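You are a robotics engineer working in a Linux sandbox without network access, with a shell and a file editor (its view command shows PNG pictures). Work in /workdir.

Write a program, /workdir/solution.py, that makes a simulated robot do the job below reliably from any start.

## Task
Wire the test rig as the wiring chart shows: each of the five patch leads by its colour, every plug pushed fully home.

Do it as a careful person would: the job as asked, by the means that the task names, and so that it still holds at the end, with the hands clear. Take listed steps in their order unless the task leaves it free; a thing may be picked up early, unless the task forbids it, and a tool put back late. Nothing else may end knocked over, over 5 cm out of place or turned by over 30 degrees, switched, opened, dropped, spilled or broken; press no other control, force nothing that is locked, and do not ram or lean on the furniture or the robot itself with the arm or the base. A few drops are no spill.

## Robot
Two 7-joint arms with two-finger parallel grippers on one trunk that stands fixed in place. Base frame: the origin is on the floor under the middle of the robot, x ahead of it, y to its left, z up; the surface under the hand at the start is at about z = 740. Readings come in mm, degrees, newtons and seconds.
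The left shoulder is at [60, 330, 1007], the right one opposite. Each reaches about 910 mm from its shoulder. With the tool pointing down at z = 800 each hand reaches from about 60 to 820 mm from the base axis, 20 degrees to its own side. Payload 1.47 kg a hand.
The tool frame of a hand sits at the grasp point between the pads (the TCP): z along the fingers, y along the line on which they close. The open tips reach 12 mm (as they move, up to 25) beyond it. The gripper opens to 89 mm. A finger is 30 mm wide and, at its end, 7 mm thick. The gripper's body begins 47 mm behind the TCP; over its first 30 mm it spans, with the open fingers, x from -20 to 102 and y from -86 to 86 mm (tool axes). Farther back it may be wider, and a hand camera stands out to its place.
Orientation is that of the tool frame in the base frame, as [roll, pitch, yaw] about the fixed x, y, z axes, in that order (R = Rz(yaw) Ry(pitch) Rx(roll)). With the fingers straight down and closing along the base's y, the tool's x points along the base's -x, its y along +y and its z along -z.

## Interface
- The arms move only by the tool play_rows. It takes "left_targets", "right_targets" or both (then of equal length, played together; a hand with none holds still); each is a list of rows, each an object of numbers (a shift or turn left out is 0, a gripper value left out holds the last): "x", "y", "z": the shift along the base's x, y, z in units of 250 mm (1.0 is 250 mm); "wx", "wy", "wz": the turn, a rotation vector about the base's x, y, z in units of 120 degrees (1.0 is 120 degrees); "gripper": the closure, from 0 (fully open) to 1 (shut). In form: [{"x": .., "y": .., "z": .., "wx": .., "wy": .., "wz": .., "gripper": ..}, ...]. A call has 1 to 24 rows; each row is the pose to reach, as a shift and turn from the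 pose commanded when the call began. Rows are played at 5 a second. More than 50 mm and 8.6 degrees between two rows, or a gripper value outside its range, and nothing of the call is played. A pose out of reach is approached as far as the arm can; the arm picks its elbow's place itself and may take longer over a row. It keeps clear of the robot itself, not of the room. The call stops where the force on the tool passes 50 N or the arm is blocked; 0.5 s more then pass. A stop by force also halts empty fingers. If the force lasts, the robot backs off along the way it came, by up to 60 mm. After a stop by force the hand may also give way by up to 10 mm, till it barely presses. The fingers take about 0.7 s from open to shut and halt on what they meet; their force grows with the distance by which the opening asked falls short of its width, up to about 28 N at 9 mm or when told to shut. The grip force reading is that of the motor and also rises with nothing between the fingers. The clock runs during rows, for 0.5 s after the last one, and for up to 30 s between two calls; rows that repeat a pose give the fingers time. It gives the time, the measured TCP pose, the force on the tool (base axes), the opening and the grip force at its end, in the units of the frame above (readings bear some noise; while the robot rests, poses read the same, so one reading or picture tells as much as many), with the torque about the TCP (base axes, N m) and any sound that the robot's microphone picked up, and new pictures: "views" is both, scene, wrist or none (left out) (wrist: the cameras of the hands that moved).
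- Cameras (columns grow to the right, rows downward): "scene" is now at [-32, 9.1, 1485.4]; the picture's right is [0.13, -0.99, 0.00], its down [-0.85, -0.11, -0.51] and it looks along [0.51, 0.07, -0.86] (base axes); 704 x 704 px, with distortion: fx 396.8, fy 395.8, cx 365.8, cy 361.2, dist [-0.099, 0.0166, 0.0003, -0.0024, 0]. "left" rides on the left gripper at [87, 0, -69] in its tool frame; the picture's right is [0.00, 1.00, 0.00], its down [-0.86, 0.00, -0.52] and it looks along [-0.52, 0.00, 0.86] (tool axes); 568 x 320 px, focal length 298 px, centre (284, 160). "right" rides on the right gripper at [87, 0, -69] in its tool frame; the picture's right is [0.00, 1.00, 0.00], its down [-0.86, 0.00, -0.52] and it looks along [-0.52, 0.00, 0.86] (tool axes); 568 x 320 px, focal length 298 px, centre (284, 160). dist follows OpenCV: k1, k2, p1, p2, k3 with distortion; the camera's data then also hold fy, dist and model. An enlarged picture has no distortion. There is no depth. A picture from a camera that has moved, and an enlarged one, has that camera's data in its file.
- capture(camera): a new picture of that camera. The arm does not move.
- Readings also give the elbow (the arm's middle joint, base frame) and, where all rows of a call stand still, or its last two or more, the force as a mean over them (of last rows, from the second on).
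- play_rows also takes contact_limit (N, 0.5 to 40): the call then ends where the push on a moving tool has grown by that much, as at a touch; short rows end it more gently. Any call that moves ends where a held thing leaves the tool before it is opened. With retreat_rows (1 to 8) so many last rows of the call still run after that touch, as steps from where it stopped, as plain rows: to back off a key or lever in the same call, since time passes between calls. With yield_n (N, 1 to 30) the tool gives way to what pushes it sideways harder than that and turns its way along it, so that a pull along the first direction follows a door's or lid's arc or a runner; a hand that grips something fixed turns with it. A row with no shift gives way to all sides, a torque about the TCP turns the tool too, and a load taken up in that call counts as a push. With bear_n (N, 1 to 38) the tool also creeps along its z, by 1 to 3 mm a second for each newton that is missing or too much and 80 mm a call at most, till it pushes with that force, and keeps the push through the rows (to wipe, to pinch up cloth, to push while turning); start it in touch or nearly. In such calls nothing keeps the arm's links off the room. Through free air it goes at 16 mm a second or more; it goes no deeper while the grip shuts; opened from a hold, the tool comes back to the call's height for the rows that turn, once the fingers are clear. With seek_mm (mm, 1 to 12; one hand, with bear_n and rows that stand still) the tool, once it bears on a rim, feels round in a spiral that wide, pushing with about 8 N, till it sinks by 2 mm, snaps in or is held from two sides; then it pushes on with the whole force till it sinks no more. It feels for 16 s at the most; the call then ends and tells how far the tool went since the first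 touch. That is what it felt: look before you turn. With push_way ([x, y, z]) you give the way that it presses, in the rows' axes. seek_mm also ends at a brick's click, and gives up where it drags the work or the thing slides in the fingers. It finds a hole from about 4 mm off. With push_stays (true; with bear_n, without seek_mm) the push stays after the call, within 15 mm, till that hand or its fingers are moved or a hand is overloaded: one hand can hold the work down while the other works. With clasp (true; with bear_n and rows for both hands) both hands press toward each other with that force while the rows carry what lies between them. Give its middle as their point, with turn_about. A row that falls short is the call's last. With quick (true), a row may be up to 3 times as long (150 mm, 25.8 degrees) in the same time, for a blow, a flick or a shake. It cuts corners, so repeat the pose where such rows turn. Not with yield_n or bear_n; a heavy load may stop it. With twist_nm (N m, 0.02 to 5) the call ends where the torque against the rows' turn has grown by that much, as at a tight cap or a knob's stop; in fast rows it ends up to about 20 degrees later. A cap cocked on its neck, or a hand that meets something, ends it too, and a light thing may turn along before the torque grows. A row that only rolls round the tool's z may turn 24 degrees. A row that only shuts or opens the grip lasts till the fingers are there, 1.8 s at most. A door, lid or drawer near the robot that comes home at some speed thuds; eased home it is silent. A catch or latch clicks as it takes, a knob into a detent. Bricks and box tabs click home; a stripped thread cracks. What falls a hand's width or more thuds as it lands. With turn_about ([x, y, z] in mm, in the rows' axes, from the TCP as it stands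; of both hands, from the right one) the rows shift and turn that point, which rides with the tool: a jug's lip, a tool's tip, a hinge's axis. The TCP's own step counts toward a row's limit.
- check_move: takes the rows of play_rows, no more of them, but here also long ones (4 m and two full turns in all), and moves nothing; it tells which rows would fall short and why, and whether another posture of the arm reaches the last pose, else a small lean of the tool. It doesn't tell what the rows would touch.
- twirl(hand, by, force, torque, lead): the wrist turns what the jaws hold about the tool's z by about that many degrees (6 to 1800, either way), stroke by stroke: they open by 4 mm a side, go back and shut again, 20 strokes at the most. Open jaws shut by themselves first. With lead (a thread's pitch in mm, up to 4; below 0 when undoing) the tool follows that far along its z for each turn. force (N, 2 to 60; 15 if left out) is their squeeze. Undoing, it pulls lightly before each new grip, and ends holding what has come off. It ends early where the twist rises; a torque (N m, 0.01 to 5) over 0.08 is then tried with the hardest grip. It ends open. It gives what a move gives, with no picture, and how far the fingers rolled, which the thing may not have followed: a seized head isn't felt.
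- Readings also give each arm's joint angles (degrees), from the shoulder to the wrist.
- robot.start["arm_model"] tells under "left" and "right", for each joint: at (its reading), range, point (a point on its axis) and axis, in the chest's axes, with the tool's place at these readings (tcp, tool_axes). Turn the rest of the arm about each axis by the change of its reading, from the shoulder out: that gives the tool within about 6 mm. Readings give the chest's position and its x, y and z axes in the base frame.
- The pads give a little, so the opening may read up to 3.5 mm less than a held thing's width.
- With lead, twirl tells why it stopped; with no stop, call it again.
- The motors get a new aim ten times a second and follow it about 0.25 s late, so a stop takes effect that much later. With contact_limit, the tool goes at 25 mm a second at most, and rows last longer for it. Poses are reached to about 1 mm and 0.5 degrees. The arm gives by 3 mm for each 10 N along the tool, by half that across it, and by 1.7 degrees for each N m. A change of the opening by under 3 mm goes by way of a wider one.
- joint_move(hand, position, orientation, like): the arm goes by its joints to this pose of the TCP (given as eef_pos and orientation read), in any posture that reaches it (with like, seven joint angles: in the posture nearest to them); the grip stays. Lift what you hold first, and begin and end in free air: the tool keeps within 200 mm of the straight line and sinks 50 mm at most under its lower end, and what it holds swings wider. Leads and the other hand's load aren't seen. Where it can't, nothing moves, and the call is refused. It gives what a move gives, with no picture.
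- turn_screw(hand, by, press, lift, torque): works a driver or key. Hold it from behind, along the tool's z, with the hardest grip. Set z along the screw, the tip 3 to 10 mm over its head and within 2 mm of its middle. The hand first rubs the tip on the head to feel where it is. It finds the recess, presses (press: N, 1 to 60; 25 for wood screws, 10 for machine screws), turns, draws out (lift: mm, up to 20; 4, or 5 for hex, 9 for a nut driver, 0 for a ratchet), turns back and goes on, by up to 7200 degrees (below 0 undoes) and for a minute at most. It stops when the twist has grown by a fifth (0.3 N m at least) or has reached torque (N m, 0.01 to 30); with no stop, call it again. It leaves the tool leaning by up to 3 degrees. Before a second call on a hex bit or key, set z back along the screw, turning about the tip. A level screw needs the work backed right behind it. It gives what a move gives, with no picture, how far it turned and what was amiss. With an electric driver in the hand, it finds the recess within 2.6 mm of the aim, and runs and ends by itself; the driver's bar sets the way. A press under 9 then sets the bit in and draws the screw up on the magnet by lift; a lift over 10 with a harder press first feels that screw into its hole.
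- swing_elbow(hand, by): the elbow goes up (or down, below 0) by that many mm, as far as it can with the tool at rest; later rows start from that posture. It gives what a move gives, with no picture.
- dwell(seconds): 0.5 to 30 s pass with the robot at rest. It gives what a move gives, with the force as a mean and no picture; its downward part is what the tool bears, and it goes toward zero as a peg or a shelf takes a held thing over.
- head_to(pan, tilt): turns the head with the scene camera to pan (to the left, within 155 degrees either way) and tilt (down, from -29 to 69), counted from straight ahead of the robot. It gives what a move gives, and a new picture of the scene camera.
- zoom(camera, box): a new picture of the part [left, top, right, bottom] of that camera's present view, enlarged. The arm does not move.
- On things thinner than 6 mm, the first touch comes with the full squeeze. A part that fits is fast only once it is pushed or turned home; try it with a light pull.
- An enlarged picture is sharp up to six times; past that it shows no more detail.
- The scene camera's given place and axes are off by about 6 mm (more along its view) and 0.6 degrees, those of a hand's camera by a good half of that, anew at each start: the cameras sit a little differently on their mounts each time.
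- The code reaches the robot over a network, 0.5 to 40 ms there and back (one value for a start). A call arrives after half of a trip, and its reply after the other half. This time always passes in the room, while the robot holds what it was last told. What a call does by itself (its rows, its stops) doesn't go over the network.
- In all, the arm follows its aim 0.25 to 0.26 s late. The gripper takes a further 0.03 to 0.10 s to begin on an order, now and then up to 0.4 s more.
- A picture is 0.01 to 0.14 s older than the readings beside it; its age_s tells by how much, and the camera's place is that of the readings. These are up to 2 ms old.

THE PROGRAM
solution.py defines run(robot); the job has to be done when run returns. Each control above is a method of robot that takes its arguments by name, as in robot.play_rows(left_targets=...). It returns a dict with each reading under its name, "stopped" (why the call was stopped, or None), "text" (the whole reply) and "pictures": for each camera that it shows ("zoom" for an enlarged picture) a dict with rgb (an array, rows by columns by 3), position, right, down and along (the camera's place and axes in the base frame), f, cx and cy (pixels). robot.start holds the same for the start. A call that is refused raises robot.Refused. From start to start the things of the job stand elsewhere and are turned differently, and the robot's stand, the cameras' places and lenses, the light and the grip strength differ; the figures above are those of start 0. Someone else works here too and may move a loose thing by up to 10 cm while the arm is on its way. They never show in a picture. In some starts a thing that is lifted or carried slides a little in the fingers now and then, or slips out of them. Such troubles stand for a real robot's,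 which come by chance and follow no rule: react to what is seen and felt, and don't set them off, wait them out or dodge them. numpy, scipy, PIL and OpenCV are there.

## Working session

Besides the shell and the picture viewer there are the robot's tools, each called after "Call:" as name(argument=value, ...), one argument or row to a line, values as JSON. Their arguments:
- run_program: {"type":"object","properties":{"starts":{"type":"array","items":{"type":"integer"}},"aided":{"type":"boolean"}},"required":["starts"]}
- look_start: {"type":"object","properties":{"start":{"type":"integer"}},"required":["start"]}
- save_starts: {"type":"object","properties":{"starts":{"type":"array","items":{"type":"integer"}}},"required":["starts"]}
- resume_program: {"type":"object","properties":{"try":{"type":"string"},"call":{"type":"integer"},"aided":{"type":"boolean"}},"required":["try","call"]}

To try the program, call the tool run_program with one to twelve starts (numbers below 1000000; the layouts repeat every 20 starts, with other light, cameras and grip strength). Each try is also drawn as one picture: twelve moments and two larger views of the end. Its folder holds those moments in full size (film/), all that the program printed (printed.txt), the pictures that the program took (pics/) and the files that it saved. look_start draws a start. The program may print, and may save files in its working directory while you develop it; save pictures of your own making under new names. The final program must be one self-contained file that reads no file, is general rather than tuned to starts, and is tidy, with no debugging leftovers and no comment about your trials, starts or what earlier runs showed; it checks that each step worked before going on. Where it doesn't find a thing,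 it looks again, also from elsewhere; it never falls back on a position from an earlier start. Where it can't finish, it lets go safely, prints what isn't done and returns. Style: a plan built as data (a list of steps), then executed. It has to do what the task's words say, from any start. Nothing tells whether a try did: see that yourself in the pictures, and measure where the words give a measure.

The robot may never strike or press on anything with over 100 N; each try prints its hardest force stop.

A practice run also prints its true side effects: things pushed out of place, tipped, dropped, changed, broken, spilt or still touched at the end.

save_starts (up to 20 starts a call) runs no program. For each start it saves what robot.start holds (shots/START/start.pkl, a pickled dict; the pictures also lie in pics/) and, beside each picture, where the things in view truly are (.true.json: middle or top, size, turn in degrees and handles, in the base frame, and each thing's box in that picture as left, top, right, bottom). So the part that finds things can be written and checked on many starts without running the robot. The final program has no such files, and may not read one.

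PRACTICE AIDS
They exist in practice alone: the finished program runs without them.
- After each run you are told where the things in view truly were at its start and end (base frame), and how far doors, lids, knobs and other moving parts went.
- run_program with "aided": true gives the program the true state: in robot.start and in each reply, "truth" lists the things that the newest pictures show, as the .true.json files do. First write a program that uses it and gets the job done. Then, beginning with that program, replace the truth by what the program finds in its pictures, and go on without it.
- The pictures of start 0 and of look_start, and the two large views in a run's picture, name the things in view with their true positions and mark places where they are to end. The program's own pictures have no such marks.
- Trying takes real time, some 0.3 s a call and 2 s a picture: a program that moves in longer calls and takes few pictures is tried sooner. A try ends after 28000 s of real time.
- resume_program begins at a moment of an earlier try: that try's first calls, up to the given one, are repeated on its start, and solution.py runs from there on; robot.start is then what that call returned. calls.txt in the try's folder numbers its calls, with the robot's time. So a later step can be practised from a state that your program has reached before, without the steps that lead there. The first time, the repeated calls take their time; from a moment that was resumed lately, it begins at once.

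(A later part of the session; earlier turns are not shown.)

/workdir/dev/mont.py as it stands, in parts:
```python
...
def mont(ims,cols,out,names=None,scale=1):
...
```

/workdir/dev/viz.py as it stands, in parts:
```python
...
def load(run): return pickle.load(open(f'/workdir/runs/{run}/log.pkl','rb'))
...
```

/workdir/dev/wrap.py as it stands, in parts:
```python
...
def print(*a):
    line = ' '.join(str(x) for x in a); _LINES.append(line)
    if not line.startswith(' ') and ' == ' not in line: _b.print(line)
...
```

View /workdir/v/end3.png

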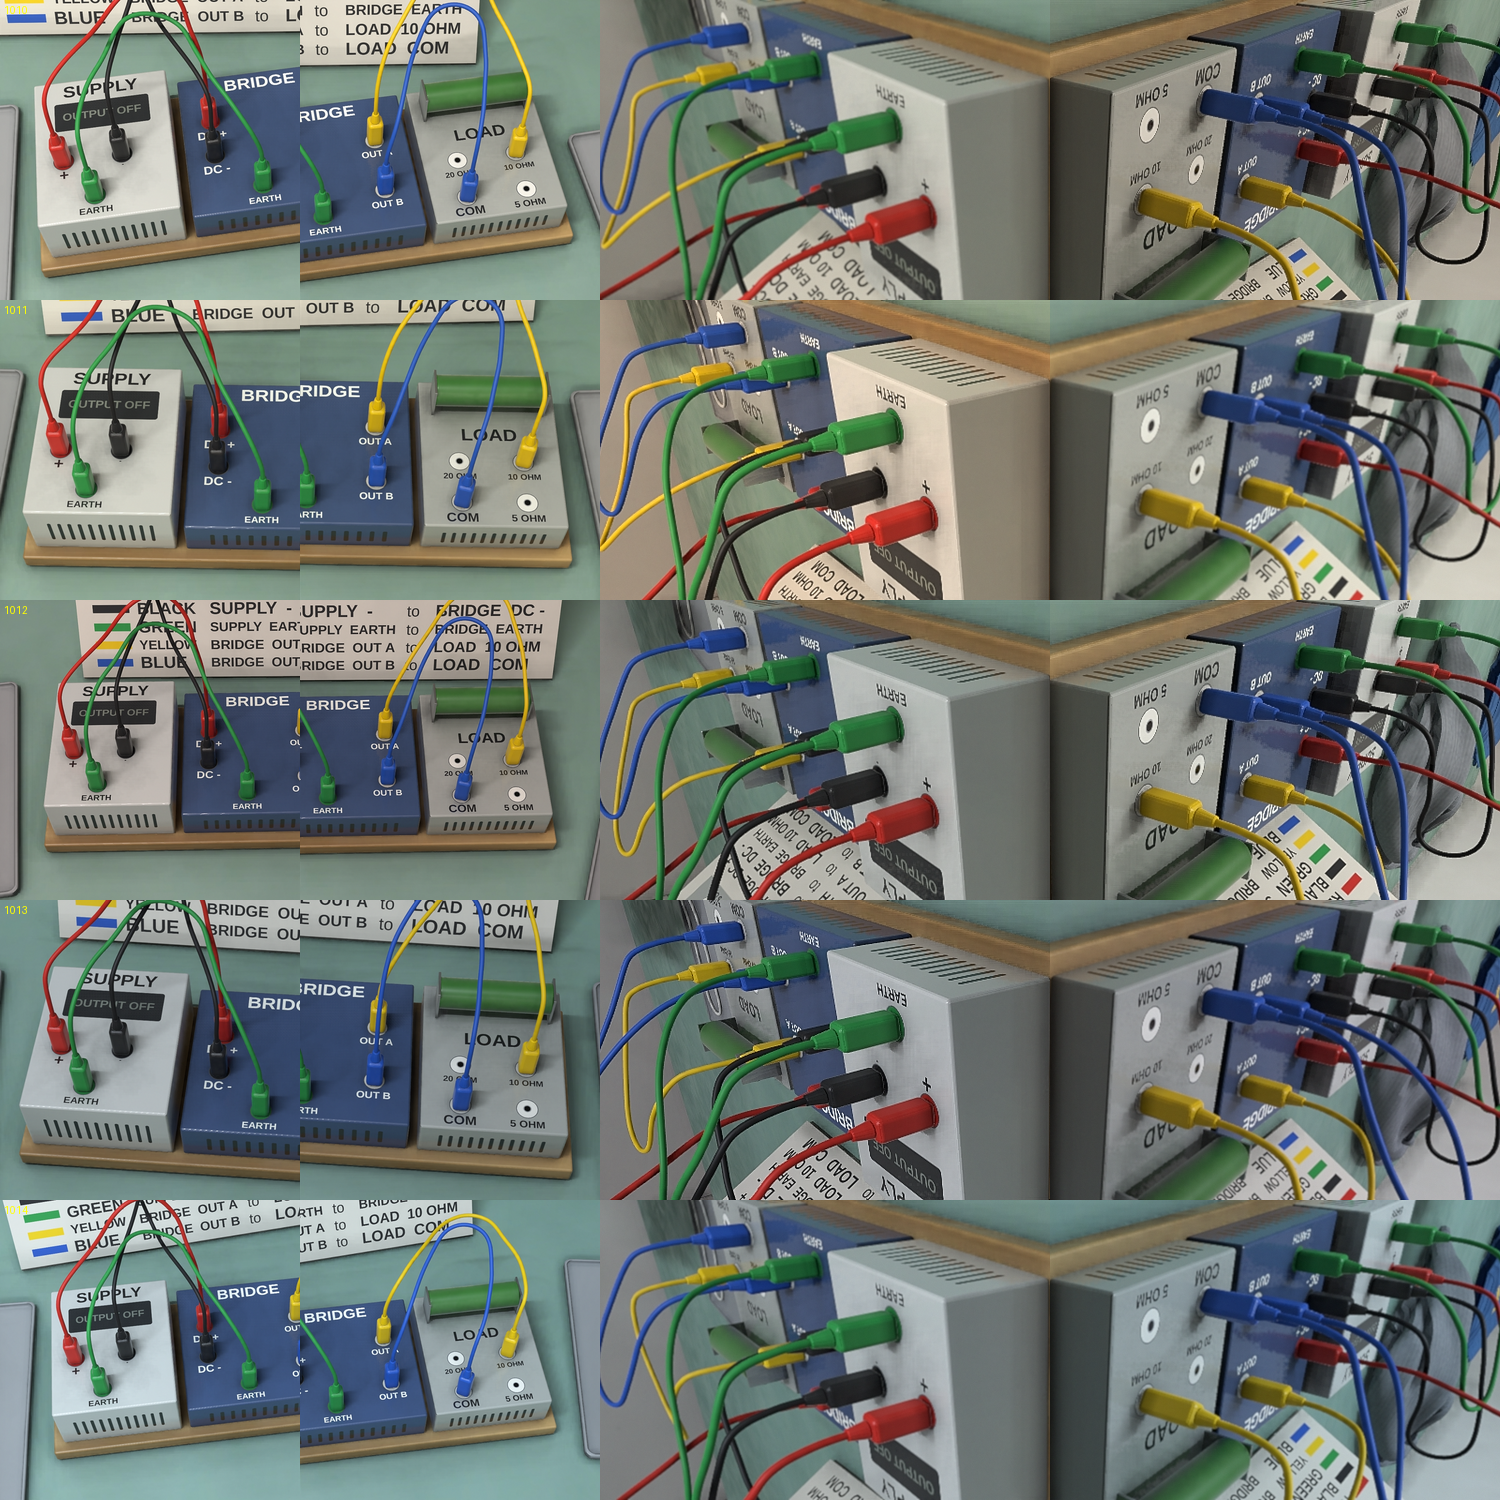

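View /workdir/v/end4.png

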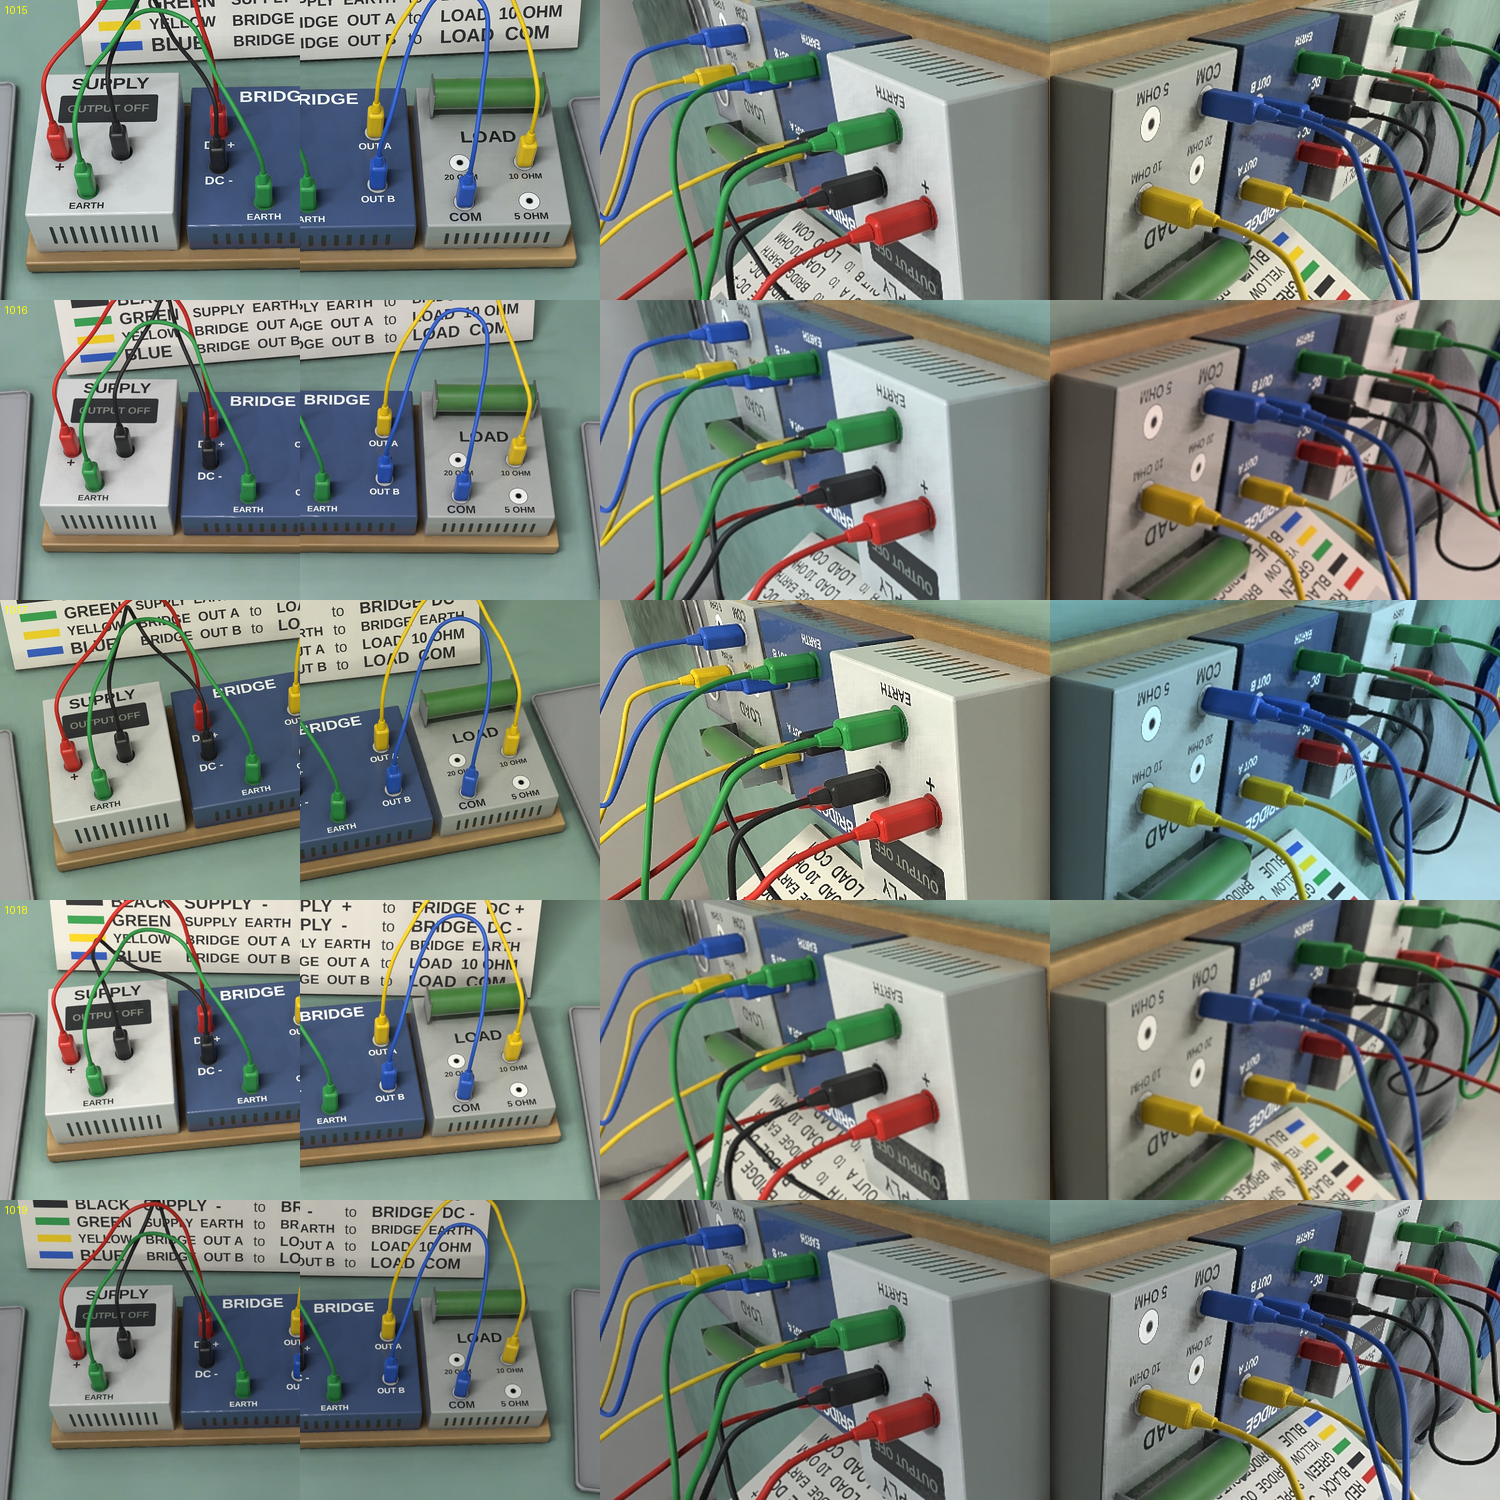

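View /workdir/runs/040_start1013/film.png

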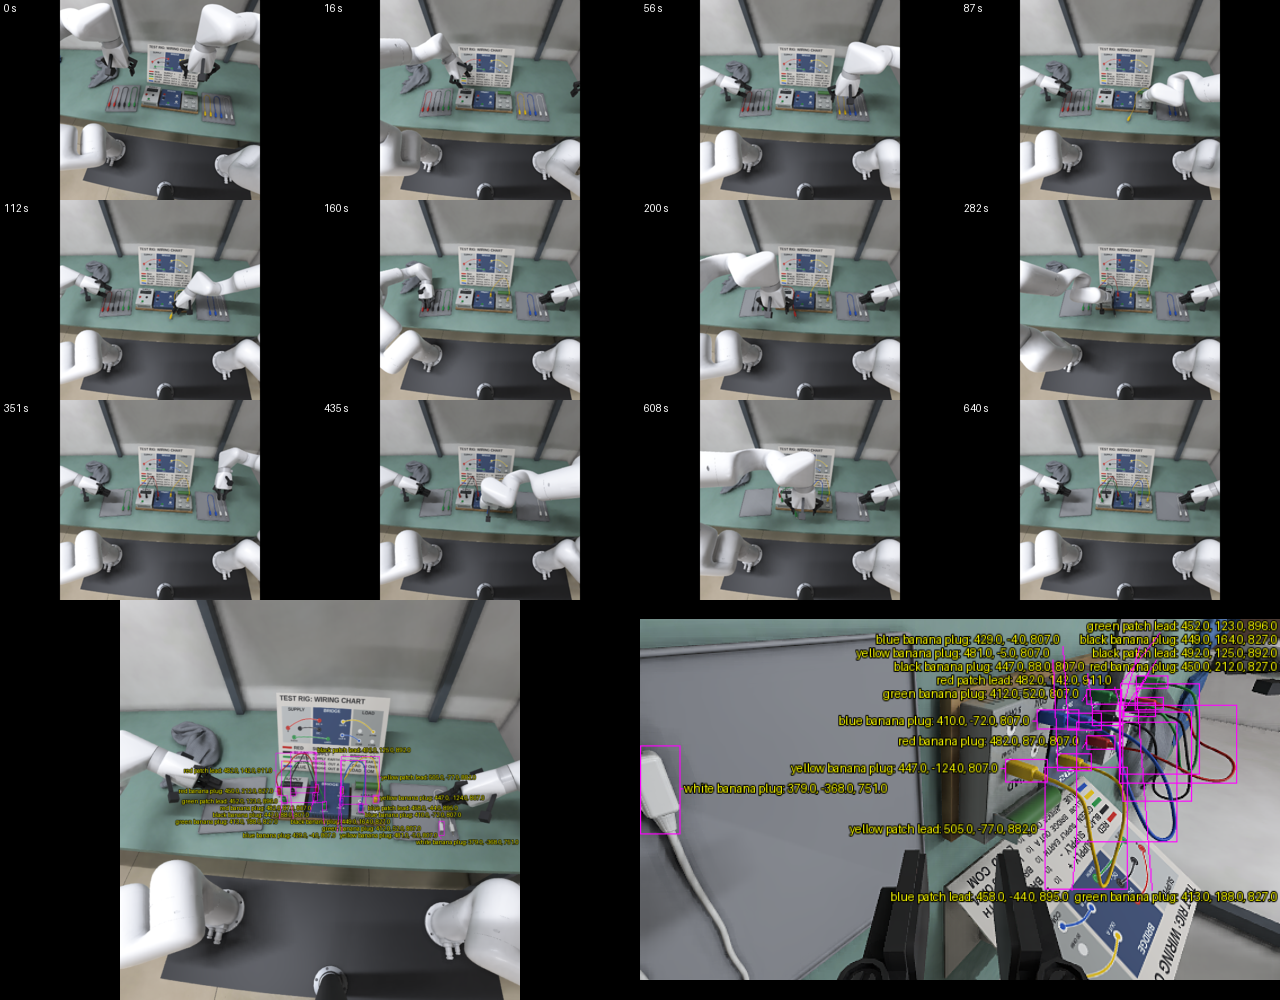

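Call:
save_starts(
  starts=[1013],
)

```text
shots/1013: start.pkl, pics/000_scene.true.json, pics/000_right.true.json, pics/000_left.true.json
```

```bash
cd /workdir; ls runs/039_start1002/pics/*.png | sed 's/.*\///' | cat -n | sed -n 40,95p | tr '\n' ' '; cat dev/mont.py
```

```text
    40	177_zoom.png     41	180_zoom.png     42	185_zoom.png     43	196_zoom.png     44	197_zoom.png     45	209_zoom.png     46	212_zoom.png     47	217_zoom.png     48	232_zoom.png     49	233_zoom.png     50	234_zoom.png     51	241_zoom.png     52	242_zoom.png     53	254_zoom.png     54	257_zoom.png     55	260_zoom.png     56	261_zoom.png     57	262_zoom.png     58	268_zoom.png     59	271_zoom.png     60	279_zoom.png     61	282_zoom.png     62	286_zoom.png     63	290_zoom.png     64	295_zoom.png     65	298_zoom.png     66	303_zoom.png     67	306_zoom.png     68	311_zoom.png     69	314_zoom.png     70	320_zoom.png     71	323_zoom.png     72	330_zoom.png     73	333_zoom.png     74	338_zoom.png     75	341_zoom.png     76	349_zoom.png     77	352_zoom.png     78	356_zoom.png     79	372_zoom.png     80	373_zoom.png     81	374_zoom.png     82	380_zoom.png     83	381_zoom.png     84	397_zoom.png     85	400_zoom.png     86	405_zoom.png     87	415_zoom.png     88	416_zoom.png     89	430_zoom.png     90	431_zoom.png     91	432_zoom.png     92	436_zoom.png     93	439_zoom.png     94	443_zoom.png     95	457_zoom.png import sys,pickle,cv2,numpy as np
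def mont(ims,cols,out,names=None,scale=1):
    if len({i.shape[:2] for i in ims})>1: ims=[cv2.resize(i,None,fx=min(1,400/i.shape[0]),fy=min(1,400/i.shape[0]),interpolation=cv2.INTER_AREA) for i in ims]
    ims=[cv2.resize(i,None,fx=scale,fy=scale,interpolation=cv2.INTER_AREA if scale<1 else cv2.INTER_CUBIC) for i in ims]
    h=max(i.shape[0] for i in ims); w=max(i.shape[1] for i in ims)
    rows=-(-len(ims)//cols); M=np.zeros((rows*h,cols*w,3),np.uint8)
    for k,i in enumerate(ims):
        i=np.ascontiguousarray(i[:,:,::-1]) if i.ndim==3 else cv2.cvtColor(i,cv2.COLOR_GRAY2BGR)
        if names: cv2.putText(i,str(names[k]),(4,16),0,.55,(255,0,255),2)
        M[k//cols*h:k//cols*h+i.shape[0],k%cols*w:k%cols*w+i.shape[1]]=i
    cv2.imwrite(out,M)
if __name__=='__main__':
    L=pickle.load(open(sys.argv[1]+'/log.pkl','rb'))
    if len(sys.argv)==2: print([(i,l[0]) for i,l in enumerate(L)]); sys.exit()
    idx=eval(sys.argv[2])
    mont([L[i][1]['rgb'] for i in idx],int(sys.argv[3]),'/workdir/v/a.png',[f'{i} {L[i][0]}' for i in idx],float(sys.argv[4]) if len(sys.argv)>4 else 1)
```

```bash
cd /workdir; python3 - <<'P'
import json,glob,sys
for f in glob.glob('shots/1013/pics/*.true.json'):
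    d=json.load(open(f))
    items=d if isinstance(d,list) else d.get('things',d)
    for t in items:
        if 'white' in json.dumps(t): print(f[-22:],json.dumps(t)[:200])
sys.path.insert(0,'dev')
from mont import mont
import numpy as np
from PIL import Image
n=[241,242,254,257,260,261,262,268,271,279,282,311,314,349,352,356]
mont([np.array(Image.open(f'runs/039_start1002/pics/{k}_zoom.png').convert('RGB')) for k in n],4,'v/a.png',n,0.62)
P
```

```text
(no output)
```

View /workdir/v/a.png

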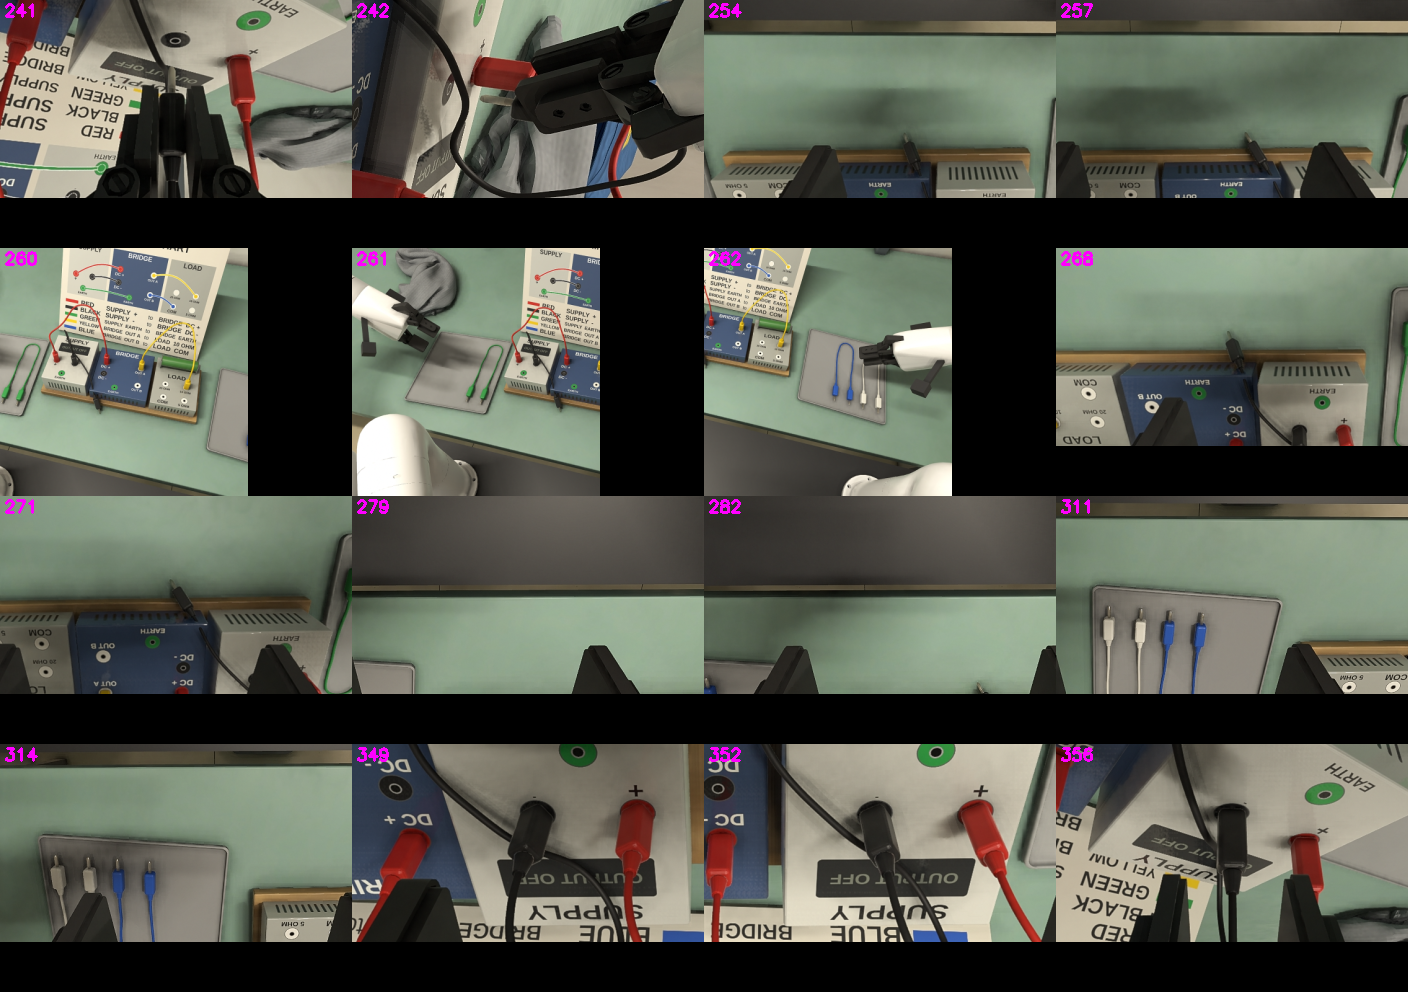

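```bash
cd /workdir; md5sum solution.py runs/040_start1019/solution.py runs/039_start1000/solution.py; grep -h "^connect" runs/039_*/printed.txt runs/040_*/printed.txt
```

```text
e5880087620857d99ffb28137625c7d1  solution.py
e5880087620857d99ffb28137625c7d1  runs/040_start1019/solution.py
e5880087620857d99ffb28137625c7d1  runs/039_start1000/solution.py
connect black BRIDGE DC -: no loose black plug was within reach
connect black BRIDGE DC -: the black plug has to be laid down afresh
connect black BRIDGE DC -: the black plug has to be laid down afresh
connect blue LOAD COM: the plug left the fingers
connect blue BRIDGE OUT B: the plug left the fingers
connect blue BRIDGE OUT B: the plug left the fingers
connect black BRIDGE DC -: the black plug has slid too far in the fingers
```

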